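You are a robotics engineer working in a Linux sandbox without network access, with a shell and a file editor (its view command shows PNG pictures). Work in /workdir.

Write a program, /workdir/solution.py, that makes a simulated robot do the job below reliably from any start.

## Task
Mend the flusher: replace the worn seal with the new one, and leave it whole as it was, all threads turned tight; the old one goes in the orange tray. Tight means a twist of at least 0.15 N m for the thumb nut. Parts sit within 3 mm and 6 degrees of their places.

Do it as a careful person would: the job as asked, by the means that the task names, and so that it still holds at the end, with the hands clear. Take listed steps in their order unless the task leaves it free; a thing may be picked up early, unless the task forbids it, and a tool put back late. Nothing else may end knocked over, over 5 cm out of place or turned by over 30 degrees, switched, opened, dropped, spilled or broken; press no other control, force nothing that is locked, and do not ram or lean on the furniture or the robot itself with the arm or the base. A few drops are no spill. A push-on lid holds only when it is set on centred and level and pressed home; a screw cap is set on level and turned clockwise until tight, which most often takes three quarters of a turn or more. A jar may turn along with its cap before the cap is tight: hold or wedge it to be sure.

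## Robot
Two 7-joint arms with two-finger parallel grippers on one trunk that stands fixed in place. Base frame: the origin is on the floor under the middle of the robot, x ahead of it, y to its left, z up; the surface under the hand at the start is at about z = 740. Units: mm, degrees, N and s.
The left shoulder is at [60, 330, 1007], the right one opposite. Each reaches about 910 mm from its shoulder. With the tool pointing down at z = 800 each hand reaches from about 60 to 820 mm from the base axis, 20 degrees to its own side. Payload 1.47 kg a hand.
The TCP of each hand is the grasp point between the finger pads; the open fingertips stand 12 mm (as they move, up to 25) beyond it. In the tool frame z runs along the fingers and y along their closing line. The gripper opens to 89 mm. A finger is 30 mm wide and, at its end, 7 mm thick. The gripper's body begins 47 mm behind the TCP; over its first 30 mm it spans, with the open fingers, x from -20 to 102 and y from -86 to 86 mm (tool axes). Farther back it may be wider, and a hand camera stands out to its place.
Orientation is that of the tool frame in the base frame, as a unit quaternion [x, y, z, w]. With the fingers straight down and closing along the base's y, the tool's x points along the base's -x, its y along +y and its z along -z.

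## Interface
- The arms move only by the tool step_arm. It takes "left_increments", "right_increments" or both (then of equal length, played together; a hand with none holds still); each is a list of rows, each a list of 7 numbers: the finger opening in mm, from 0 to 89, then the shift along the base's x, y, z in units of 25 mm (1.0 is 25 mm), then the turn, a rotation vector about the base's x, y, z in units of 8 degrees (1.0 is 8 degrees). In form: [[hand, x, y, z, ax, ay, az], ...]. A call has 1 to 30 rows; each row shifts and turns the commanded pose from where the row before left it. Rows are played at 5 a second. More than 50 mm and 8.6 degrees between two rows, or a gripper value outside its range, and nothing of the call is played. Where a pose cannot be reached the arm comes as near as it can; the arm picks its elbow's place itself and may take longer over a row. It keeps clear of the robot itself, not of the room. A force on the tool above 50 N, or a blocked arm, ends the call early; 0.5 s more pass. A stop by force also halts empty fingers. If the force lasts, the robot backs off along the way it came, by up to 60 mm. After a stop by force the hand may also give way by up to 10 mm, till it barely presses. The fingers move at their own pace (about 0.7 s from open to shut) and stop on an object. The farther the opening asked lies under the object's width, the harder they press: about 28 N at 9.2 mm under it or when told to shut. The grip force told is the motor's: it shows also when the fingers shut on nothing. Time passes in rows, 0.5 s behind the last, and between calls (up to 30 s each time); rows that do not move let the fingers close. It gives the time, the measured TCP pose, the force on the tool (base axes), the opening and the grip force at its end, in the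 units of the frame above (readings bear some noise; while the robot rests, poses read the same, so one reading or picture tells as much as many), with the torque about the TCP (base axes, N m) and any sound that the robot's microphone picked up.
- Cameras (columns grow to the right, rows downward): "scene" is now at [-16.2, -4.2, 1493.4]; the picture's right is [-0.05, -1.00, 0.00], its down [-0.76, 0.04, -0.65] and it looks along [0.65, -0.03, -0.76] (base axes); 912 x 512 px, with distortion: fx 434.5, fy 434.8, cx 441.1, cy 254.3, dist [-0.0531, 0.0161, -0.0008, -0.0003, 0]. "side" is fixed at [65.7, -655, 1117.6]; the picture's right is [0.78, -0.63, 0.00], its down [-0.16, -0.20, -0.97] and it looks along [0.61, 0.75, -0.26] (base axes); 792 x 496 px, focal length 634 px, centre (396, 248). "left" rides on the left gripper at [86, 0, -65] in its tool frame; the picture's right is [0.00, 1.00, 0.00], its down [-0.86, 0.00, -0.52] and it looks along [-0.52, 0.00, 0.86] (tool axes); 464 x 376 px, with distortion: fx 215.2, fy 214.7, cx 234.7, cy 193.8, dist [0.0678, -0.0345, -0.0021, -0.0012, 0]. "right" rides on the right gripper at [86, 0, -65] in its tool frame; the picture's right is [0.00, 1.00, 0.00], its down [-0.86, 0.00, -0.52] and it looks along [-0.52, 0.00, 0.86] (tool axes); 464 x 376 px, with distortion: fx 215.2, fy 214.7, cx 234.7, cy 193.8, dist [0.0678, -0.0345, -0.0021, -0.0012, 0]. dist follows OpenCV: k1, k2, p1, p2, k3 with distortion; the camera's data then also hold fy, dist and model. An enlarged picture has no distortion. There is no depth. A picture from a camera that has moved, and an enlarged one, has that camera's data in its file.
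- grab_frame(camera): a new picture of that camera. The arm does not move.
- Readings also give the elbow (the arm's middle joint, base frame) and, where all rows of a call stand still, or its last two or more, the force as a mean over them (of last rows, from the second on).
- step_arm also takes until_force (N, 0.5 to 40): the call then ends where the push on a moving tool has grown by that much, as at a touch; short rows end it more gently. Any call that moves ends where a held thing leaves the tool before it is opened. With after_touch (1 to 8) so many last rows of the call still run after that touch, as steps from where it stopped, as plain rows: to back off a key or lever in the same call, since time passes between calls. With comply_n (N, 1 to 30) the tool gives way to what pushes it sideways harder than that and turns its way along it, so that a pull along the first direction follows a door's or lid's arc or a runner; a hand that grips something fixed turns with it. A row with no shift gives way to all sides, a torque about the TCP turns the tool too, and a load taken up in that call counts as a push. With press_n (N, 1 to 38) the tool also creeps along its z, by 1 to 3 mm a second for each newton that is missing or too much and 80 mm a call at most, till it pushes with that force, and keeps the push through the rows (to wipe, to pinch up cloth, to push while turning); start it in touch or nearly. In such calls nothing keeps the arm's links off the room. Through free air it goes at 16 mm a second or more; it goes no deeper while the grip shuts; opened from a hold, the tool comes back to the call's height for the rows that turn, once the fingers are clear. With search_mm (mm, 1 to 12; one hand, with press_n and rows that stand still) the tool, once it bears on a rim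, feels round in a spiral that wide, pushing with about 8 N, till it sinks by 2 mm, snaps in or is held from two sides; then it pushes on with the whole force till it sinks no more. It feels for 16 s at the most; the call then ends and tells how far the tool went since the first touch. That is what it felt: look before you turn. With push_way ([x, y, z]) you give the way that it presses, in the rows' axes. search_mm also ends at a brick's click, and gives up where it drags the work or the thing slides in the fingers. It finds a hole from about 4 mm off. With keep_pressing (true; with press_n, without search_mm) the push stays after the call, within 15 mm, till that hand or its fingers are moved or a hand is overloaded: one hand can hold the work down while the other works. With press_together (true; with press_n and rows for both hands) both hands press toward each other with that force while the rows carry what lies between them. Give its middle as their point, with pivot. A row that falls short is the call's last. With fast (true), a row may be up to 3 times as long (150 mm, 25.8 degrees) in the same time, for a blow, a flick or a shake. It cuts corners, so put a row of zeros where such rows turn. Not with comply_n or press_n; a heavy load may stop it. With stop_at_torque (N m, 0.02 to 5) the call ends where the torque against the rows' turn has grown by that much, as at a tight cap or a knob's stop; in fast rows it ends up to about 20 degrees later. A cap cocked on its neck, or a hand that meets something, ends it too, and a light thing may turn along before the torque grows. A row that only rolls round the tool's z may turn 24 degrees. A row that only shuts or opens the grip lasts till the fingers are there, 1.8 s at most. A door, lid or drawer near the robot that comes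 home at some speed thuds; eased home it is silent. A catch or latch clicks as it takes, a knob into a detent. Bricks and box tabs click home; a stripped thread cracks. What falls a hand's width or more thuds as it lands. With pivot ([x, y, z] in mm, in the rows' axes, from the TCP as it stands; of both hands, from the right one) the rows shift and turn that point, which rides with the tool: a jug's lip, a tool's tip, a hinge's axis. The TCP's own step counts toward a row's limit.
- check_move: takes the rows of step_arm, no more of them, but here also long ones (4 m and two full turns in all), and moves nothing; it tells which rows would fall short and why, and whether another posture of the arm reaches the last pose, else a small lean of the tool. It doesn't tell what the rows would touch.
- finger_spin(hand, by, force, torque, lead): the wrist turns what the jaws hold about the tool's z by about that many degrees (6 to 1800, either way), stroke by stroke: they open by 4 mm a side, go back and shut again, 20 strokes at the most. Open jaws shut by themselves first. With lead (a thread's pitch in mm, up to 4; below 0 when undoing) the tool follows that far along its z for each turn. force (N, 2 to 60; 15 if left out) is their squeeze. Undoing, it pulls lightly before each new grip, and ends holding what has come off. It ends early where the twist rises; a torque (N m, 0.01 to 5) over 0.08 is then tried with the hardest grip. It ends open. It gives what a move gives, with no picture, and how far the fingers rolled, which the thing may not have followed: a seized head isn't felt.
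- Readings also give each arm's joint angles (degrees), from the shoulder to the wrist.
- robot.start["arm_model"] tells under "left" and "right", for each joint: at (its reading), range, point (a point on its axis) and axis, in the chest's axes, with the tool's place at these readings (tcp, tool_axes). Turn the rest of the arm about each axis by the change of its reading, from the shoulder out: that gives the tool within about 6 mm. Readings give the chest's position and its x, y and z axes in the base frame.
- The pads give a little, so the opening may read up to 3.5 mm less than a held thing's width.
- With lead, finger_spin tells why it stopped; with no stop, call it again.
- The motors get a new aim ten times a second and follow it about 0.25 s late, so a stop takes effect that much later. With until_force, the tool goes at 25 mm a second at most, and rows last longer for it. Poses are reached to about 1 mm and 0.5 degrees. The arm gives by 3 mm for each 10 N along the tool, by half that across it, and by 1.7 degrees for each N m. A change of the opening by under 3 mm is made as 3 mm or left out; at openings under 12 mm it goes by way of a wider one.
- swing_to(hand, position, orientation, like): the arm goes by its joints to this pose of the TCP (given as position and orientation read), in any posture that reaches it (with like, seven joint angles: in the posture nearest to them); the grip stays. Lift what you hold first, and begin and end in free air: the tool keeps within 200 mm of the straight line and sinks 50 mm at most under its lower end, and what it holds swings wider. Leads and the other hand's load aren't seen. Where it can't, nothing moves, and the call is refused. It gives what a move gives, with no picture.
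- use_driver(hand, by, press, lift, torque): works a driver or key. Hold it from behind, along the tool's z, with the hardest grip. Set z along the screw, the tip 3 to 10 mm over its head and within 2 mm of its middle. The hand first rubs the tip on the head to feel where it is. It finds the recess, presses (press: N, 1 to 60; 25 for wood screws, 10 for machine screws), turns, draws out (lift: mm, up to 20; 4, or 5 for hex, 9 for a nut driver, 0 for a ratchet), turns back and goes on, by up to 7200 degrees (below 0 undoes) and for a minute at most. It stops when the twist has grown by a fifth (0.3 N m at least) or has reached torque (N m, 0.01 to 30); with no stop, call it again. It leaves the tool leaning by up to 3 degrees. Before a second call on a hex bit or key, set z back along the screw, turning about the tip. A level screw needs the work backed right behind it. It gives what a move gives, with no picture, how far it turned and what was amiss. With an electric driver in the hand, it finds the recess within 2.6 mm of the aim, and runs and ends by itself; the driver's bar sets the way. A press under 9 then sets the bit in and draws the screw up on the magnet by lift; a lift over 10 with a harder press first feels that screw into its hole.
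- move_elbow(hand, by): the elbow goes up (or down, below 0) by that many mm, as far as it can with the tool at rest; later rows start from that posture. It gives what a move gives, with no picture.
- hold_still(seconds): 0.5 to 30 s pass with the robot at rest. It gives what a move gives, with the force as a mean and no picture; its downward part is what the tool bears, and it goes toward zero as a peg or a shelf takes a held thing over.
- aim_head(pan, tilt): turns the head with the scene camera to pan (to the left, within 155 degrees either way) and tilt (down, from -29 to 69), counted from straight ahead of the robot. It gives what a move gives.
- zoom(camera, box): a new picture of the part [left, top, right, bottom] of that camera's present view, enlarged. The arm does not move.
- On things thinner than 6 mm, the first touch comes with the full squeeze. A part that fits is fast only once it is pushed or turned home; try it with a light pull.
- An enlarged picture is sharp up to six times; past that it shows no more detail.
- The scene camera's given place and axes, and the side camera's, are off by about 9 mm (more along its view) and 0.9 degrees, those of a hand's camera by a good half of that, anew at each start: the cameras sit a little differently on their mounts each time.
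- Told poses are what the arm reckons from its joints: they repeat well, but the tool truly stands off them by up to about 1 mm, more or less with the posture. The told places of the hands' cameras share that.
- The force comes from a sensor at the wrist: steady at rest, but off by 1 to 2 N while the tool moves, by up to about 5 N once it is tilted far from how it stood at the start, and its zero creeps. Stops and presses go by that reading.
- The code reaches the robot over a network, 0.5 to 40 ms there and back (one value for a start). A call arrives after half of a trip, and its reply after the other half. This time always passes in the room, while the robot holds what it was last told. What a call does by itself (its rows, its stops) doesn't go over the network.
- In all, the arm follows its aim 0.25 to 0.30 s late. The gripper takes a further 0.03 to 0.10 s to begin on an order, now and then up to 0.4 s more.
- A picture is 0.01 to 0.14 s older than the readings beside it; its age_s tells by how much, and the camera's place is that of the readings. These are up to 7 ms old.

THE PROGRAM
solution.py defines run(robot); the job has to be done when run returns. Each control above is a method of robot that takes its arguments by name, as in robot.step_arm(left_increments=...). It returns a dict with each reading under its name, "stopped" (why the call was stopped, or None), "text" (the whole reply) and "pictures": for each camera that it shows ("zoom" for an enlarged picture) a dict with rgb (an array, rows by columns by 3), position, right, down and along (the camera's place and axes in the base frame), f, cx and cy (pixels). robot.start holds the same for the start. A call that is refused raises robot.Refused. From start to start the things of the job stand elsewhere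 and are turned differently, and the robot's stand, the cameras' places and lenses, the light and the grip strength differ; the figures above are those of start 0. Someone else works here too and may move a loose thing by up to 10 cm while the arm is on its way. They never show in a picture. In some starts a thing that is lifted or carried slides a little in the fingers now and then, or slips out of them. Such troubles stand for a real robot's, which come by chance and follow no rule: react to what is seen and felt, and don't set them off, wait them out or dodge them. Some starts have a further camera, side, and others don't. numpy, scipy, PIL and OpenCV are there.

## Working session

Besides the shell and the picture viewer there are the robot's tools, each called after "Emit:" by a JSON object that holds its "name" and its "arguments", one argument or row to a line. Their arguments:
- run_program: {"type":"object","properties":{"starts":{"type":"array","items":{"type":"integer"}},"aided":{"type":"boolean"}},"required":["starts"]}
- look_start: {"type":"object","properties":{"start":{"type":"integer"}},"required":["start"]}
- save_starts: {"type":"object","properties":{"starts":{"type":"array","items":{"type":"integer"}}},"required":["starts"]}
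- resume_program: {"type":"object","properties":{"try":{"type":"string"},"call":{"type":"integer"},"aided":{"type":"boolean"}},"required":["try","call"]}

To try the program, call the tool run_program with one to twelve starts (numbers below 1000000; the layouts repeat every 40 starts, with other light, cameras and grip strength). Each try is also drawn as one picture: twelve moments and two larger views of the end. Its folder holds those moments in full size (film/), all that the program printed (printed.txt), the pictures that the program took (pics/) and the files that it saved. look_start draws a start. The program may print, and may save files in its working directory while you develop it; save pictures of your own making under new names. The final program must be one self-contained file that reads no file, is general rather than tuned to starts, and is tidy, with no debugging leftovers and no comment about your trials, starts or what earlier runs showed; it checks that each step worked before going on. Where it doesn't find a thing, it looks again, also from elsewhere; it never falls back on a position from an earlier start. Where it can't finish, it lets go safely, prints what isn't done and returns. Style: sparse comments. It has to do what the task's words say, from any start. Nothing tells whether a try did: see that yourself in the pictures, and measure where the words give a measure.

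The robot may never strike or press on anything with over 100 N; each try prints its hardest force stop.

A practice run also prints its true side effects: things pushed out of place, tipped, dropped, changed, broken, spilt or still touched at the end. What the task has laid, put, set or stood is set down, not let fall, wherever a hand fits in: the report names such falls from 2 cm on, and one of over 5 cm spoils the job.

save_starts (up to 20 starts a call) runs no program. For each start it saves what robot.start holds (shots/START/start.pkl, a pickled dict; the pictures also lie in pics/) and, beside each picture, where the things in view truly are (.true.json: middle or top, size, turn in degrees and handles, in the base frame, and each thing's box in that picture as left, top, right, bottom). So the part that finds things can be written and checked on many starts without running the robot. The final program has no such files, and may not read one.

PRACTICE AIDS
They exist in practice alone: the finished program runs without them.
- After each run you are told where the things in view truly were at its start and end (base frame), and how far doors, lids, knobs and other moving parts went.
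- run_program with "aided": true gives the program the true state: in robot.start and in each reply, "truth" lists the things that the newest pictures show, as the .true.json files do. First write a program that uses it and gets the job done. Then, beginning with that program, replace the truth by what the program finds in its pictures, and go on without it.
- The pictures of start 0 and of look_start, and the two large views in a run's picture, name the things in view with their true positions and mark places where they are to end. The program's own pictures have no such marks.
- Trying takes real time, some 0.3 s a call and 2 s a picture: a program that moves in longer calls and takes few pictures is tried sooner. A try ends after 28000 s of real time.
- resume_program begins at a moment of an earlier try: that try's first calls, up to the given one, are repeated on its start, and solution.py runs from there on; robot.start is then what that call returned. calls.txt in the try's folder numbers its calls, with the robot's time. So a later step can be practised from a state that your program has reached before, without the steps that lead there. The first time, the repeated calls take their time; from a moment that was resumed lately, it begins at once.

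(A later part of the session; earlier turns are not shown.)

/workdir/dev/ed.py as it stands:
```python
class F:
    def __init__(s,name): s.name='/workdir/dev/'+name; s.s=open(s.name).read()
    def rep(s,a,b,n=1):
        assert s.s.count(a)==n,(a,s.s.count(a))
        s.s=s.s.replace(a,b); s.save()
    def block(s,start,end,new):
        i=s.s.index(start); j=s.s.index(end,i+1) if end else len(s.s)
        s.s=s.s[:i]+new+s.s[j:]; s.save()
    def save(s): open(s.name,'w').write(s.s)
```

```bash
cd /workdir/dev; cat p2_arm.py p3_plan.py
```

```text
from p1_vision import *  #D


# ---------------------------------------------------------------- arms

class Trouble(Exception):
    """A step didn't work; it can be tried again."""


class Lost(Trouble):
    """What the hand held has left it."""


Pose = namedtuple("Pose", "place axes")


def tool(heading, tilt=0.0):
    """Fingers down and leaning by tilt towards the heading, on which side the camera is."""
    return turn(heading * UP) @ np.diag([1.0, -1.0, -1.0]) @ turn([0, tilt, 0])


def heading_of(pose):
    return float(np.degrees(np.arctan2(pose.axes[0, 1], -pose.axes[1, 1])))


def raised(pose, z):
    return Pose(pose.place + z * UP, pose.axes)


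def between(a, b, share):
    return Pose(a.place + share * (b.place - a.place), turn(share * rotvec(b.axes @ a.axes.T)) @ a.axes)


def angle(a, b):
    return float(np.linalg.norm(rotvec(b.axes @ a.axes.T)))


def hand_balls(opening):
    """The hand as balls (x, y, z, radius) in the tool frame."""
    tip, half = fingertip(opening), opening / 2
    balls = [(0, 0, -71, 24), (0, 0, -160, 48), (0, 0, -220, 52), (85, 0, -80, 25), (55, 0, -115, 22),
             (-45, 0, -115, 26)]
    for s in (1, -1):
        for back, r in ((4, 4), (13, 5), (25, 7), (42, 10)):
            balls += [(x, s * (half + r), tip - back, r) for x in (r - 15, 0, 15 - r)]
        balls += [(0, s * (half + 20), tip - 65, 21), (0, s * 35, -71, 24), (0, s * 25, -110, 42)]
    return np.array(balls, float)


def enlarged(robot, camera, view, points):
    """A picture of that part of the view which holds the points."""
    pixels = np.clip(view.project(points), 0, view.size)
    low, high = pixels.min(0), pixels.max(0)
    half = np.clip(((high - low) / view.size).max(), 1 / 6, 1) * view.size / 2
    middle = np.clip((low + high) / 2, half, view.size - half)
    box = [int(round(n)) for n in (*(middle - half), *(middle + half))]
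    return robot.zoom(camera=camera, box=box)["pictures"]["zoom"]


class Arm:
    def __init__(self, robot, side):
        self.robot, self.side = robot, side
        model = robot.start["arm_model"][side]
        joints = np.array(model["point"])
        self.shoulder = robot.start["chest position"] + joints[1] @ np.array(robot.start["chest axes"])
        self.upper, self.fore = np.linalg.norm(joints[[3, 5]] - joints[[1, 3]], axis=1)
        hand = model["tcp"] - joints[5]
        self.drop, self.jut = abs(hand @ model["axis"][6]), np.linalg.norm(np.cross(hand, model["axis"][6]))
        self.swivel = round(model["axis"][0][2])
        self.read(robot.start)
        self.aim, self.opening = self.told, min(self.width, 89.0)
        self.lens = View(robot.start["pictures"][side])
        self.lens_pose = Pose((self.lens.told - self.told.place) @ self.told.axes, self.told.axes.T @ self.lens.told_axes)
        self.mount = np.zeros(6)
        self.calibrated = self.fell_short = False
        self.part = None
        self.hold = None

    def read(self, reply):
        side = self.side
        self.told = Pose(np.array(reply[side + "_position"], float),
                         Rotation.from_quat(reply[side + "_orientation"]).as_matrix())
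        self.force = np.array(reply[side + "_ft_force"], float)
        self.torque = np.array(reply[side + "_wrist_torque"], float)
        self.width = reply[side + "_gripper_width"]
        self.elbow = np.array(reply[side + "_elbow"], float)
        self.joints = np.array(reply[side + "_joint angles"], float)
        self.stopped = reply.get("stopped") or ""
        self.text, self.settled = reply["text"], False

    def heading(self, point):
        return float(np.degrees(np.arctan2(*(point - self.shoulder)[1::-1])))

    def skeleton(self, pose):
        """Elbow and wrist with the elbow up, and how much reach is to spare."""
        along = pose.axes[:, 2]
        flange = pose.place - self.drop * along
        wrist = flange - self.jut * unit(np.cross(along, np.cross(at(flange - self.shoulder, 0), -UP)))
        length = np.linalg.norm(wrist - self.shoulder)
        way = (wrist - self.shoulder) / length
        out = (self.upper ** 2 - self.fore ** 2 + length ** 2) / (2 * length)
        elbow = self.shoulder + out * way + np.sqrt(max(self.upper ** 2 - out ** 2, 0)) * unit(UP - way[2] * way)
        return elbow, wrist, min(self.upper + self.fore - length, apart(wrist, self.shoulder) - 130)

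    def balls(self, pose, opening):
        """Hand and forearm. With the two nearly in line, the wrist may stand on any side of the hand."""
        elbow, wrist, _ = self.skeleton(pose)
        hand = hand_balls(opening)
        hand[:, :3] = pose.place + hand[:, :3] @ pose.axes.T
        flange, bend = pose.place - self.drop * pose.axes[:, 2], np.cross(unit(wrist - elbow), pose.axes[:, 2])
        centres = [*np.linspace(elbow, wrist, 9), wrist + 45 * unit(bend), wrist - 45 * unit(bend), flange]
        radii = [60] * 11 + [np.interp(np.linalg.norm(bend), [0.55, 0.75], [self.jut + 95, 50])]
        return np.vstack([hand, np.column_stack([centres, radii])])

    def row(self, start, end, count=1):
        shift, spin = end.place - start.place, rotvec(end.axes @ start.axes.T)
        return [float(n) for n in (self.opening, *(shift / count / 25), *(spin / count / 8))]

    def can_follow(self, path):
        """Whether there is a path, and the joints allow it from the present posture."""
        if not path:
            return path is not None
        rows = [self.row(a, b) for a, b in zip([self.aim, *path], path)]
        return "fall short" not in self.robot.check_move(**{self.side + "_increments": rows})["text"]

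    def play(self, goal, step, **options):
        """A straight move of the aim, in rows of step mm; tells whether it ran to its end."""
        while True:
            shift, spin = goal.place - self.aim.place, rotvec(goal.axes @ self.aim.axes.T)
            count = int(max(1, np.ceil(np.linalg.norm(shift) / step - 1e-6), np.ceil(np.linalg.norm(spin) / 8)))
            rows = [self.row(self.aim, goal, count)] * min(count, 30)
            self.read(self.robot.step_arm(**{self.side + "_increments": rows}, **options))
            due = between(self.aim, goal, min(30 / count, 1))
            if not self.stopped and (np.linalg.norm(self.told.place - due.place) > 7 or angle(self.told, due) > 4):
                self.stopped, self.fell_short = "fell short", True
            if self.stopped or count <= 30:
                break
            self.aim = self.told
        on_line = self.aim.place + unit(shift) * ((self.told.place - self.aim.place) @ unit(shift))
        if not self.stopped:
            self.aim = goal
        elif np.linalg.norm(on_line - self.told.place) < 2 and np.linalg.norm(spin) < 1:
            self.aim = Pose(on_line, goal.axes)
        else:
            self.aim = self.told
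        self.check_hold()
        return not self.stopped

    def held(self):
        """Where the held part's base and axis are."""
        return self.told.place + self.told.axes @ self.hold.base, self.told.axes @ self.hold.axis

    def check_hold(self):
        if self.part and self.width < self.part.width - 8:
            part, self.part = self.part, None
            part.lose(self.held()[0])
            raise Lost(f"the {part.name} has left the hand")

    def correct_aim(self):
        """In free air a small gap between aim and reading is mostly noise, a large one isn't."""
        large = np.linalg.norm(self.told.place - self.aim.place) > 1.5 or angle(self.told, self.aim) > 1
        self.aim = between(self.aim, self.told, 1.0 if large else 0.25)

    def move(self, goal, step=40.0):
        """A move through free air."""
        if self.skeleton(goal)[2] < 2 < self.skeleton(self.aim)[2]:
            raise Trouble(f"the {self.side} arm doesn't reach")
        if not self.play(goal, step):
            raise Trouble(f"the {self.side} arm didn't get where it was sent ({self.stopped})")
        self.correct_aim()

    def feel(self, goal, force=4.0, step=5.0):
        """A slow move that ends at a touch; tells whether it got through untouched."""
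        return self.play(goal, step, until_force=force)

    def grip(self, opening):
        self.opening = float(np.clip(opening, 0, 89))
        self.play(self.aim, 1.0)

    def let_go(self, opening):
        self.part = None
        self.grip(opening)

    def settle(self):
        """The hand still creeps when a move ends."""
        if not self.settled:
            self.read(self.robot.hold_still(seconds=0.5))
            self.settled = True
            self.correct_aim()
            self.check_hold()

    def spin(self, **options):
        self.read(self.robot.finger_spin(hand=self.side, **options))
        self.aim, self.opening = self.told, min(self.width, 89.0)

    def twisted(self):
        return abs(self.joints[2]) > 95 or abs(self.joints[4]) > 110

    def easy_posture(self, goal):
        """The elbow up and the wrist in the middle of its range."""
        return [self.swivel * self.heading(goal.place), -20.0, 0.0, 100.0, 0.0, 90.0, 0.0]

    def swing(self, goal):
        self.read(self.robot.swing_to(hand=self.side, position=goal.place.tolist(), like=self.easy_posture(goal),
                                      orientation=Rotation.from_matrix(goal.axes).as_quat().tolist()))
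        self.aim, self.fell_short = self.told, False

    def lift_elbow(self):
        if self.skeleton(self.told)[0][2] - self.elbow[2] > 25:
            self.read(self.robot.move_elbow(hand=self.side, by=300))
            self.aim = self.told

    def look(self, points=None):
        """A view from the hand's camera, enlarged to the points if some are given."""
        self.settle()
        if points is None:
            picture = self.robot.grab_frame(camera=self.side)["pictures"][self.side]
        else:
            self.lens.told = self.told.place + self.told.axes @ self.lens_pose.place
            self.lens.told_axes = self.told.axes @ self.lens_pose.axes
            self.lens.set_mount(self.mount)
            picture = enlarged(self.robot, self.side, self.lens, points)
        view = View(picture, self.mount)
        view.fingers = (*self.told, self.width)
        if self.part:
            view.load = (self.part.shape, *self.held())
        return view
from p2_arm import *  #D


# ---------------------------------------------------------------- parts and paths

Hold = namedtuple("Hold", "base axis")
ROD = SEAT.height
# the table, a tray, the boss in the spares tray
FLOORS = (TABLE, TABLE + 4, TABLE + 14)


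def skin(shape, base, axis=UP, gap=8.0):
    """Points all over the shape."""
    points = []
    for d in shape.drums:
        rings = [(d.r, z) for z in np.linspace(d.low, d.high, 2 + int((d.high - d.low) / gap))]
        rings += [(r, z) for r in np.arange(d.r - gap, 0, -gap) for z in (d.low, d.high)]
        for r, z in rings:
            a = np.linspace(0, 2 * np.pi, 4 + int(2 * np.pi * r / gap), endpoint=False)
            points.append(np.column_stack([r * np.cos(a), r * np.sin(a), np.full(len(a), z)]))
    return base + np.vstack(points) @ frame_of(axis).T


def around(points, margin):
    return (points[:, None] + margin * np.array([[1, 0, 0], [-1, 0, 0], [0, 1, 0], [0, -1, 0]])).reshape(-1, 3)


def tilt_of(axis):
    """How far the tool has to lean for this axis of its frame to point up."""
    return float(np.degrees(np.arctan2(axis[0], -axis[2])))


def low_corner(tilt, opening):
    """The fingertips' lowest point in the tool frame."""
    return np.array([-15 * np.clip(tilt / 20, -1, 1), 0, fingertip(opening)])


def pose_for(hold, base, heading):
    """The tool's pose in which what it holds stands upright at base."""
    axes = tool(heading, tilt_of(hold.axis))
    return Pose(base - axes @ hold.base, axes)


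class Part:
    """home: its underside's height in the flusher; entries: heights at which it has to thread onto something.
    The pads meet it at level above its underside, bite from their ends and inset from their middles."""

    def __init__(self, name, shape, colour, home, level, bite, tilts=(0, 10, 22), entries=(), inset=0.0):
        self.name, self.shape, self.colour, self.home = name, shape, colour, home
        self.level, self.bite, self.tilts, self.entries, self.inset = level, bite, tilts, (ROD, *entries), inset
        self.gripped = shape.height - level + bite
        # the height at which it is off the rod however far it has slid in the fingers
        self.clear = ROD + 6 + self.gripped
        self.width = 2 * max(d.r for d in shape.drums if d.low <= level <= d.high)
        self.reversible = shape.drums[0].bore == shape.drums[0].mouth
        self.base, self.axis, self.last_seen = None, UP, None
        self.rests, self.offset = home, np.zeros(3)
        self.checked, self.fast, self.strayed = True, True, False

    def lose(self, near):
        self.base, self.last_seen, self.strayed = None, near, True

    def middle(self, base, axis):
        return base + self.shape.height / 2 * axis

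    def floor(self):
        return skin(self.shape, self.base, self.axis)[:, 2].min()

    def resting(self, spot, axis):
        """Its base when it rests on the spot with its axis that way."""
        base = spot - self.shape.height / 2 * axis
        return base + (spot[2] - skin(self.shape, base, axis)[:, 2].min()) * UP

    def tumbles(self):
        """The ways its axis can point once it has fallen over."""
        if self.shape is SEAL:
            return []
        slope = (self.shape.drums[-1].r - self.shape.drums[0].r) / (self.shape.height - 4)
        ways = np.radians(np.arange(0, 180 if self.reversible else 360, 15))
        return [unit([np.cos(a), np.sin(a), slope]) for a in ways] + [-UP] * (not self.reversible)

    def shows(self, view, shape, base, axis):
        """Whether the picture has its colour there."""
        frame = frame_of(axis)
        points = skin(shape, base, axis, 3.0)
        points = points[~shape.hides((points - base) @ frame, (view.eye - base) @ frame) & ~view.behind_hand(points)]
        points = points[view.inside(view.project(points))]
        return len(points) > 10 and coloured(view.colour_at(points), self.colour, 0.2).mean() > 0.3

    def holds(self, on_floor=False):
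        """The ways to hold it upright. Only a seal that isn't on a floor has room for the fingertips below it."""
        holds = []
        for tilt in (38, 46, 0) if on_floor and self.shape is SEAL else self.tilts:
            axis = np.array([np.sin(np.radians(tilt)), 0, -np.cos(np.radians(tilt))])
            corner = low_corner(tilt, self.width)
            base = np.array([self.inset, 0, corner[2] - self.bite]) - self.level * axis
            if self.shape is not SEAL:
                base -= max(2 - (corner - base) @ axis, 0) * axis
            elif on_floor:
                base = corner - 1.2 * axis
            holds.append(Hold(base, axis))
        return holds

    def held_at(self, pose, base, axis):
        """The hold that fingers at this pose get; they draw the part to their middle."""
        hold = Hold((base - pose.place) @ pose.axes, axis @ pose.axes)
        if self.reversible and hold.axis[2] > 0:
            hold = Hold(hold.base + self.shape.height * hold.axis, -hold.axis)
        return Hold(hold.base * [1, 0, 1], unit(hold.axis * [1, 0, 1]))

    def stance(self, hold):
        """The hold by which to put it down, and how far it is from upright then: the hand leans only so far."""
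        quarter = next(q for q in (0, 90, -90, 180) if -42 < tilt_of(turn([0, q, 0]) @ hold.axis) < 67)
        up, middle = turn([0, quarter, 0]) @ hold.axis, self.middle(*hold)
        return Hold(middle + ((skin(self.shape, *hold) - middle) @ up).min() * up, up), abs(quarter)

    def put(self, pose, hold, floor):
        """Notes how it rests once it is let go from that pose."""
        base, axis = pose.place + pose.axes @ hold.base, pose.axes @ hold.axis
        self.axis = axis if lean(axis) > 20 else UP
        self.base = self.resting(at(self.middle(base, axis), floor), self.axis)

    def askew_after(self, grasp):
        return self.stance(self.held_at(grasp, self.base, self.axis))[1]

    def righting_grasps(self, outward):
        """Poses in which to take it once it has fallen over, first those from which it can be stood up."""
        lying = abs(self.axis[2]) < 0.7
        point = self.base + self.axis * (self.level if lying else min(self.shape.height / 2, 15))
        along = np.degrees(np.arctan2(self.axis[1], self.axis[0])) - outward if lying else 0.0
        poses = []
        for tilt in (55, -35, 60, -39, 0, 20, -20, 38):
            for swing in sorted(((along + 180) % 360 - 180, along % 360 - 180), key=abs):
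                if abs(swing) < 125:
                    axes = tool(outward + swing, tilt)
                    tip = at(point, max(point[2] - 10, self.floor() + 2))
                    poses.append(Pose(tip - axes @ low_corner(tilt, self.width), axes))
        return sorted(poses, key=self.askew_after)


class Room:
    """What an arm has to keep clear of, as points."""

    def __init__(self, arm, points, opening, laden):
        self.arm, self.tree = arm, cKDTree(np.vstack(points))
        self.opening = opening or (arm.width if arm.part else arm.opening)
        self.load = skin(arm.part.shape, *arm.hold, gap=10.0) if laden else np.zeros((0, 3))

    def clearance(self, pose, floor=False):
        if self.arm.skeleton(pose)[2] < 7:
            return -100.0
        balls = self.arm.balls(pose, self.opening)
        centres = np.vstack([balls[:, :3], pose.place + self.load @ pose.axes.T])
        radii = np.append(balls[:, 3], np.full(len(self.load), 2.0))
        gaps = self.tree.query(centres, distance_upper_bound=radii.max() + 40)[0] - radii
        heights = (centres[:, 2] - TABLE - np.minimum(radii, 60))[floor | (radii > 12)]
        return float(min(gaps.min(), heights.min() * (1 if floor else 2), 40))

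    def choose(self, holds, base, rises):
        """The hold and pose for a part at base that leave most room on the way up, facing outward if they can."""
        best = (0.0, None, None)
        for swing in (0, 20, -20, 40, -40, 65, -65, 90, -90):
            for hold in holds:
                pose = pose_for(hold, base, self.arm.heading(base) + swing)
                room = min(self.clearance(raised(pose, z)) for z in np.linspace(*rises, 5))
                merit = min(room, 14) - abs(swing) / 40
                if room > 1 and (best[1] is None or merit > best[0]):
                    best = (merit, hold, pose)
            if best[0] >= 14 - abs(swing) / 40:
                break
        return best[1:]

    def path(self, start, end):
        """The shortest of some simple paths that keeps clear, as its corners, or None."""
        a, b = start.place, end.place
        across = unit(np.cross(b - a, UP))
        routes = [[]]
        for z in max(a[2], b[2]) + np.array([0, 20, 50, 90, 140, 200, 270, 340]):
            routes += [[at(a, z)], [at(b, z)], [at(a, z), at(b, z)]]
            routes += [[at(a + share * (b - a) + side * across, z)]
                       for share in (0.25, 0.5, 0.75) for side in (0, 90, -90, 180, -180)]
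            routes += [[at(a, min(z, a[2] + 90)), at((a + b) / 2 + side * across, z), at(b, min(z, b[2] + 90))]
                       for side in (0, 120, -120)]
        ends = self.clearance(start, True), self.clearance(end, True)
        best = (-12.0, None)

        def cost(route):
            legs = np.diff([a, *route, b], axis=0)
            slanting = np.minimum(np.linalg.norm(legs[:, :2], axis=1), np.abs(legs[:, 2]))
            return np.linalg.norm(legs, axis=1).sum() + np.maximum(slanting - 25, 0).sum()

        for route in sorted(routes, key=cost):
            corners = np.array([a, *route, b])
            legs = np.linalg.norm(np.diff(corners, axis=0), axis=1)
            shares = np.cumsum(np.linalg.norm(np.diff(corners[:, :2], axis=0), axis=1) + 1e-3)
            poses = [start] + [Pose(p, between(start, end, s / shares[-1]).axes) for p, s in zip(corners[1:], shares)]
            worst = np.inf
            for i, leg in enumerate(legs):
                for share in np.linspace(0, 1, 2 + int(max(leg / 14, angle(*poses[i:i + 2]) / 8)))[1:]:
                    gone = legs[:i].sum() + share * leg
                    wanted = min(20, *(c + 0.3 * max(s - 30, 0) for c, s in zip(ends, (gone, legs.sum() - gone))))
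                    worst = min(worst, self.clearance(between(*poses[i:i + 2], share), True) - max(wanted, -20) + 2)
                    if worst <= best[0]:
                        break
                if worst <= best[0]:
                    break
            if worst > best[0]:
                best = (worst, [p for p, before in zip(poses[1:], poses)
                                if np.linalg.norm(p.place - before.place) > 0.05 or angle(p, before) > 0.05])
            if worst >= 0:
                break
        return best[1]
```

```bash
cd /workdir/dev; cat dry.py; cat /tmp/e5.py | head -150
```

```text
"""Planning-only simulation with perfect perception and random mishaps."""
import sys,pickle,time,traceback
import p4_job,dbg,p2_arm
from p4_job import *
np.set_printoptions(precision=0,suppress=True,linewidth=200)
L=pickle.load(open('layouts.pkl','rb'))
class Refused(Exception): pass
def simulate(s,seed=0,mishaps=0.0,verbose=False):
    lay=L[s]; rng=np.random.default_rng(seed*100+s); notes=[]; say=(lambda *a:print('   ',*a)) if verbose else (lambda *a:None)
    def note(*a): notes.append(' '.join(map(str,a))); say(*a)
    p4_job.log=lambda *a: note(*a) if a[0]=='TROUBLE' else None
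    p4_job.save_state=lambda job:None; p4_job.keep=lambda *a,**k:None; p4_job.print=lambda *a:None
    class R: start=lay['start']
    R.Refused=Refused
    true={}; stats=dict(moves=0,length=0.0,low=99,picks=0)
    def drop(arm):
        part=arm.part; b=arm.held()[0]
        for _ in range(200):
            spot=at(b+rng.normal(0,35,3),TABLE); axes=part.tumbles(); axis=UP if not axes or rng.random()<0.4 else axes[rng.integers(len(axes))] if rng.random()<0.8 else axes[-1]
            base=part.resting(spot,axis)
            if cKDTree(np.vstack(job.things())).query(skin(part.shape,base,axis))[0].min()>7 and spot[0]>310: break
        else: return
        true[part]=(base,axis); arm.width=0; note('drop',part.name,base,np.round(axis*10))
    class A(Arm):
        def play(self,goal,step,**o):
            n=np.linalg.norm(goal.place-self.aim.place); stats['moves']+=1; stats['length']+=n
            if self.skeleton(goal)[2]<0: note('UNREACHABLE',goal.place)
            fell=self.part and n>60 and apart(goal.place,self.aim.place)>30 and rng.random()<mishaps
            if fell: self.told=between(self.aim,goal,rng.random()); drop(self)
            self.aim=self.told=goal; self.stopped=''
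            self.check_hold(); return True
        def feel(self,goal,force=4,step=5):
            if self.part and apart(self.held()[0],job.flusher)>20:
                floor=TABLE+4*(apart(self.held()[0],job.tray)<50)
                z=skin(self.part.shape,goal.place+goal.axes@self.hold.base,goal.axes@self.hold.axis)[:,2].min()
                if z<floor-0.5: self.play(raised(goal,floor-z),1); return False
            if self.part and apart(self.held()[0],job.flusher)<20:
                z=(goal.place+goal.axes@self.hold.base)[2]-TABLE-self.part.home
                if z<-0.5: self.play(raised(goal,-z),1); return False
            return self.play(goal,step)
        def grip(self,opening): self.opening=self.width=float(np.clip(opening,0,89))
        def let_go(self,opening):
            if self.part: 
                b,a=self.held(); true[self.part]=(b,a if abs(a[2])<0.9 else UP*np.sign(a[2]))
            Arm.let_go(self,opening)
        def lift_elbow(self): pass
        def can_follow(self,path): return path is not None
        def swing(self,goal): self.aim=self.told=goal; self.joints=np.array(self.easy_posture(goal)); self.fell_short=False
        def look(self,points=None): return 'view'
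    p4_job.Arm=A
    class J(Job):
        def survey(self):
            for arm in self.arms: arm.swing(self.aside(arm))
            places=grid(np.arange(290,1100,20.0),np.arange(-700,700,20.0),[TABLE]); edge=np.minimum(places[:,0]-280,700-np.abs(places[:,1]))
            self.settle(lay['flusher'],lay['seal'],lay['tray'],(places,edge),lay['board'])
            true[self.new]=(lay['seal'],UP)
        def calibrate(self,arm,shape,guess,axis=UP):
            top=skin(shape,guess,axis)[:,2].max(); n=0
            for swing,height in((0,80),(50,35),(-50,35),(0,35),(25,60)):
                pose=self.vantage(arm,at(guess,top+height),swing)
                if pose is not None and n<4: self.travel(arm,pose); n+=1
            if n>=3: arm.calibrated=True
            else: note('poor calibration',n)
            if arm is not self.arm: note('second arm')
            return guess
        def close_on(self,arm,part,base,axis=UP):
            arm.width=part.width; arm.opening=part.width-12; arm.part,arm.hold=part,part.held_at(arm.told,base,axis); stats['picks']+=1
            say('grip',arm.side,part.name,base,'tilt',round(tilt_of(UP@arm.told.axes)),'swing',round((heading_of(arm.told)-arm.heading(base)+180)%360-180))
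        def sight_flusher(self,arm): return 'view'
        def sight_rod(self,arm): pass
        def feel_floor(self,arm,pose,part): self.reach_down(arm,pose,part)
        def on_rod(self,view,part): return self.flusher+part.home*UP if part not in true or apart(true[part][0],self.flusher)<10 else None
        def sight_hold(self,arm): return False
        def sight_part(self,arm,part):
            b,a=true[part]
            if apart(b,part.base)>30: part.lose(part.base); raise Lost('moved '+part.name)
            part.base,part.axis=b,a
        def spot_part(self,view,part,near,radius,axes,floors):
            if apart(true[part][0],near)<radius: part.base,part.axis=true[part]; return True
        def unscrew(self,pose): self.close_on(self.arm,self.nut,self.flusher+self.nut.home*UP)
        def press_cap(self): self.cap.fast=True
        def tighten(self): self.over_part(self.arm,self.nut); self.nut.fast=True
        def set_down(self,arm,place):
            part=arm.part; Job.set_down(self,arm,place); say('down',arm.side,part.name,place,np.round(part.axis*10))
            if part is not self.worn and rng.random()<mishaps/2:
                for _ in range(50):
                    b=true[part][0]+at(rng.uniform(-70,70,2),0)
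                    if cKDTree(np.vstack(self.things([part]))).query(skin(part.shape,b,true[part][1]))[0].min()>10 and b[0]>310:
                        true[part]=(b,true[part][1]); note('shifted',part.name,b); break
    job=J(R); p4_job.tray_in=lambda *a:(job.tray,True)
    t0=time.time(); end='ok'
    try: job.work()
    except Trouble as t:
        end='FAIL '+str(t)
        if verbose=='job': return job
    except Exception: end='CRASH '+traceback.format_exc()
    try: job.finish()
    except Exception: end+=' CRASH '+traceback.format_exc()
    return f"{s}/{seed} {end} picks {stats['picks']} len {stats['length']/1000:.0f} cpu {time.time()-t0:.0f} {[n for n in notes if not n.startswith(('TROUBLE','second'))][-3:] if end!='ok' or not mishaps else [n for n in notes if n.startswith(('TROUBLE','UNREACH','poor')) and 'left the' not in n and 'moved' not in n]}"
if __name__=='__main__':
    from multiprocessing import Pool
    starts=eval(sys.argv[1]); mis=float(sys.argv[2]) if len(sys.argv)>2 else 0; seed=eval(sys.argv[3]) if len(sys.argv)>3 else 0
    if isinstance(starts,int): print(simulate(starts,seed,mis,True))
    else:
        with Pool(2) as p:
            for r in p.starmap(simulate,[(s,k,mis) for s in starts for k in ([seed] if isinstance(seed,int) else seed)],1): print(r[:520])
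from ed import F
f=F('p2_arm.py')
f.rep('''        self.text = reply["text"]
''','''        self.text, self.settled = reply["text"], False
''')
f.rep('''    def play(self, goal, step, **options):
''','''    def row(self, start, end, count=1):
        shift, spin = end.place - start.place, rotvec(end.axes @ start.axes.T)
        return [float(n) for n in (self.opening, *(shift / count / 25), *(spin / count / 8))]

    def can_follow(self, path):
        """Whether there is a path, and the joints allow it from the present posture."""
        if not path:
            return path is not None
        rows = [self.row(a, b) for a, b in zip([self.aim, *path], path)]
        return "fall short" not in self.robot.check_move(**{self.side + "_increments": rows})["text"]

    def play(self, goal, step, **options):
''')
f.rep('''            row = [float(n) for n in (self.opening, *(shift / count / 25), *(spin / count / 8))]
            self.read(self.robot.step_arm(**{self.side + "_increments": [row] * min(count, 30)}, **options))
''','''            rows = [self.row(self.aim, goal, count)] * min(count, 30)
            self.read(self.robot.step_arm(**{self.side + "_increments": rows}, **options))
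''')
f.rep('''        """The hand still creeps when a move ends."""
        self.read(self.robot.hold_still(seconds=0.5))
        self.correct_aim()
        self.check_hold()
''','''        """The hand still creeps when a move ends."""
        if not self.settled:
            self.read(self.robot.hold_still(seconds=0.5))
            self.settled = True
            self.correct_aim()
            self.check_hold()
''')
f.rep('''        if points is None:
            picture =''','''        self.settle()
        if points is None:
            picture =''')
f=F('p4_job.py')
f.rep('''        arm.settle()
        view = arm.look''','''        view = arm.look''')
f.block('    def route(self, arm, goal):','    def travel(','''    def route(self, arm, goal):
        return self.room(arm, others_pose=self.other(arm).told).path(arm.aim, goal)

''')
f.rep('''        for pose in self.route(arm, goal):
            if pose.place[2] > min''','''        path = self.route(arm, goal)
        if path is None:
            raise Trouble(f"the {arm.side} arm has no clear path")
        for pose in path:
            if pose.place[2] > min''')
f.block('    def give_way(self, arm):','    def withdraw(','''    def give_way(self, arm):
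        """To the side. An arm that is wound up gets as high by any way that its joints allow, and swings round."""
        goal = self.aside(arm)
        if np.linalg.norm(arm.aim.place - goal.place) > 20:
            high = at(arm.aim.place, goal.place[2])
            ends = [goal] + [Pose(high, tool(heading, tilt)) for tilt in (25, 50, 75)
                             for heading in (heading_of(arm.aim), arm.heading(high))]
            path = next(filter(arm.can_follow, (self.route(arm, end) for end in ends)), None)
            if path is None:
                raise Trouble(f"the {arm.side} arm has no clear path")
            for pose in path:
                arm.move(pose)
        wound = arm.fell_short or np.abs(arm.joints - arm.easy_posture(goal)).max() > 60
        if not arm.part and (wound or apart(arm.aim.place, goal.place) > 20):
            arm.swing(goal)

''')
f.rep('''        slid = max((refine([view], shape, b, way, (3, 3, 3), 3.0) for _, b, way in sorted(starts, key=lambda s: s[0])[-4:]),
                   key=lambda fit: fit.score)
        fit = slid if slid.score > still.score + (0.22 if part.shape is SEAL else 0.12) else still
''','''        fits = [refine([view], shape, b, way, (3, 3, 3), 3.0) for _, b, way in sorted(starts, key=lambda s: s[0])[-4:]]
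        merits = [fit.score * (1 if part.shows(view, part.shape, fit.base, fit.axis) else 0.6) for fit in fits]
        slid = fits[np.argmax(merits)]
        fit = slid if max(merits) > still.score + (0.22 if part.shape is SEAL else 0.12) else still
        log("  nocolour", part.name) if max(merits) < slid.score else None  #D
''')
f.rep('''        pose = self.over_part(arm, part)
        if part is self.cap:
            pose = Pose''','''        pose = self.over_part(arm, part)
        if self.in_order() and part.rests == part.home:
            return
        if part is self.cap:
            pose = Pose''')
f.rep('''        if not self.slide(arm, pose.place[2] + part.clear, slack, [(force, 5.0) for force in forces]):
            self.leave_on_rod(arm)
''','''        lifted = self.slide(arm, pose.place[2] + part.clear, slack, [(force, 5.0) for force in forces])
        bears_flusher = lifted and slack[2] - arm.force[2] > 7
        if bears_flusher:
            arm.feel(raised(pose, part.rests), 10)
        if bears_flusher or not lifted:
            self.leave_on_rod(arm)
''')
f.rep('''    def loose(self):
''','''    def in_order(self):
        return self.stack == self.wanted[:len(self.stack)]

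    def loose(self):
''')
f.rep('''        in_order = self.stack == self.wanted[:len(self.stack)]
        due = self.wanted[len(self.stack)] if in_order and top is not self.cap else None
''','''        due = self.wanted[len(self.stack)] if self.in_order() and top is not self.cap else None
''')
f.rep('''        elif not in_order:
''','''        elif not self.in_order():
''')
f.rep('''        elif top and top.rests != top.home:
''','''        elif top and not top.fast and top.rests != top.home:
''')
f.rep('''            grasp = next(self.grasps(taker, part), None)
            if grasp and part.askew_after(grasp) < max(askew, 1) and self.room(arm).path(arm.aim, raised(pose, 35)):
                self.travel(arm, raised(pose, 35))
                self.set_down(arm, place)
                return
            unfit.append(place)
        raise Trouble(f"there is no room for the {part.name}")
''','''            grasp = next(self.grasps(taker, part), None)
            if grasp and part.askew_after(grasp) < max(askew, 1) and arm.can_follow(self.route(arm, raised(pose, 35))):
                self.travel(arm, raised(pose, 35))
                self.set_down(arm, place)
                return
            unfit.append(place)
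        if cKDTree(np.vstack(self.things())[:, :2]).query(arm.held()[0][:2])[0] < 45:
            raise Trouble(f"there is no room for the {part.name}")
        self.lower_and_open(arm)
        raise Lost(f"the {part.name} had to be put down where it was")

    def lower_and_open(self, arm):
        part = arm.part
        if part:
            arm.feel(Pose(at(arm.aim.place, TABLE), arm.aim.axes), 4)
            part.lose(arm.held()[0])
            arm.let_go(part.width + 16)
''')
f.rep('''    def lower_and_open(self, arm):
        if arm.part:
            arm.feel(Pose(at(arm.aim.place, TABLE), arm.aim.axes), 4)
            arm.let_go(arm.part.width + 16)

''','')
f.rep('''                  if p not in self.stack or not p.checked or p.rests != p.home]
''','''                  if p not in self.stack or not (p.fast or (p.checked and p.rests == p.home))]
''')
f=F('dbg.py')
f.rep('''            r=f(**k); S['n']+=1; s.note(r)
''','''            r=f(**k); S['n']+=1; s.note(r)
            if n=='check_move':
                if 'short' in r['text']: log('      # CHECK',r['text'][:170])
                return r
```

```bash
cd /workdir/dev; export OMP_NUM_THREADS=1; (python3 dry.py 34 > /tmp/d34.txt 2>&1 &) ; python3 dry.py 38 | tail -30; sleep 2; tail -30 /tmp/d34.txt
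```

```text
    grip right rod cap [ 709. -134.  876.] tilt 0 swing 0
    down right rod cap [ 630. -260.  740.] [ 0.  0. 10.]
    grip right thumb nut [ 709. -134.  858.] tilt 0 swing 0
    down right thumb nut [610. -80. 740.] [ 0.  0. 10.]
    grip right valve cage [ 709. -134.  775.] tilt 10 swing 0
    down right valve cage [ 650. -360.  740.] [ 0.  0. 10.]
    grip right float [ 709. -134.  812.] tilt 0 swing 0
    down right float [ 710. -260.  740.] [ 0.  0. 10.]
    grip right lift tube [ 709. -134.  796.] tilt 0 swing 0
    second arm
    TROUBLE there is no room for the lift tube
    TROUBLE there is no room for the lift tube
    TROUBLE there is no room for the lift tube
    down right lift tube [610.   0. 740.] [ 0.  0. 10.]
38/0 FAIL there is no room for the lift tube picks 5 len 7 cpu 83 []
    grip right rod cap [ 662. -174.  876.] tilt 0 swing 0
    down right rod cap [590. -60. 740.] [ 0.  0. 10.]
    grip right thumb nut [ 662. -174.  858.] tilt 0 swing 0
    down right thumb nut [ 590. -260.  740.] [ 0.  0. 10.]
    grip right valve cage [ 662. -174.  775.] tilt 0 swing 0
    down right valve cage [670. -60. 740.] [ 0.  0. 10.]
    grip right float [ 662. -174.  812.] tilt 0 swing 0
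    down right float [ 730. -280.  740.] [ 0.  0. 10.]
    grip right lift tube [ 662. -174.  796.] tilt 0 swing 0
    second arm
    TROUBLE there is no room for the lift tube
    TROUBLE there is no room for the lift tube
    TROUBLE there is no room for the lift tube
    down right lift tube [ 490. -520.  740.] [ 0.  0. 10.]
34/0 FAIL there is no room for the lift tube picks 5 len 6 cpu 44 []
```

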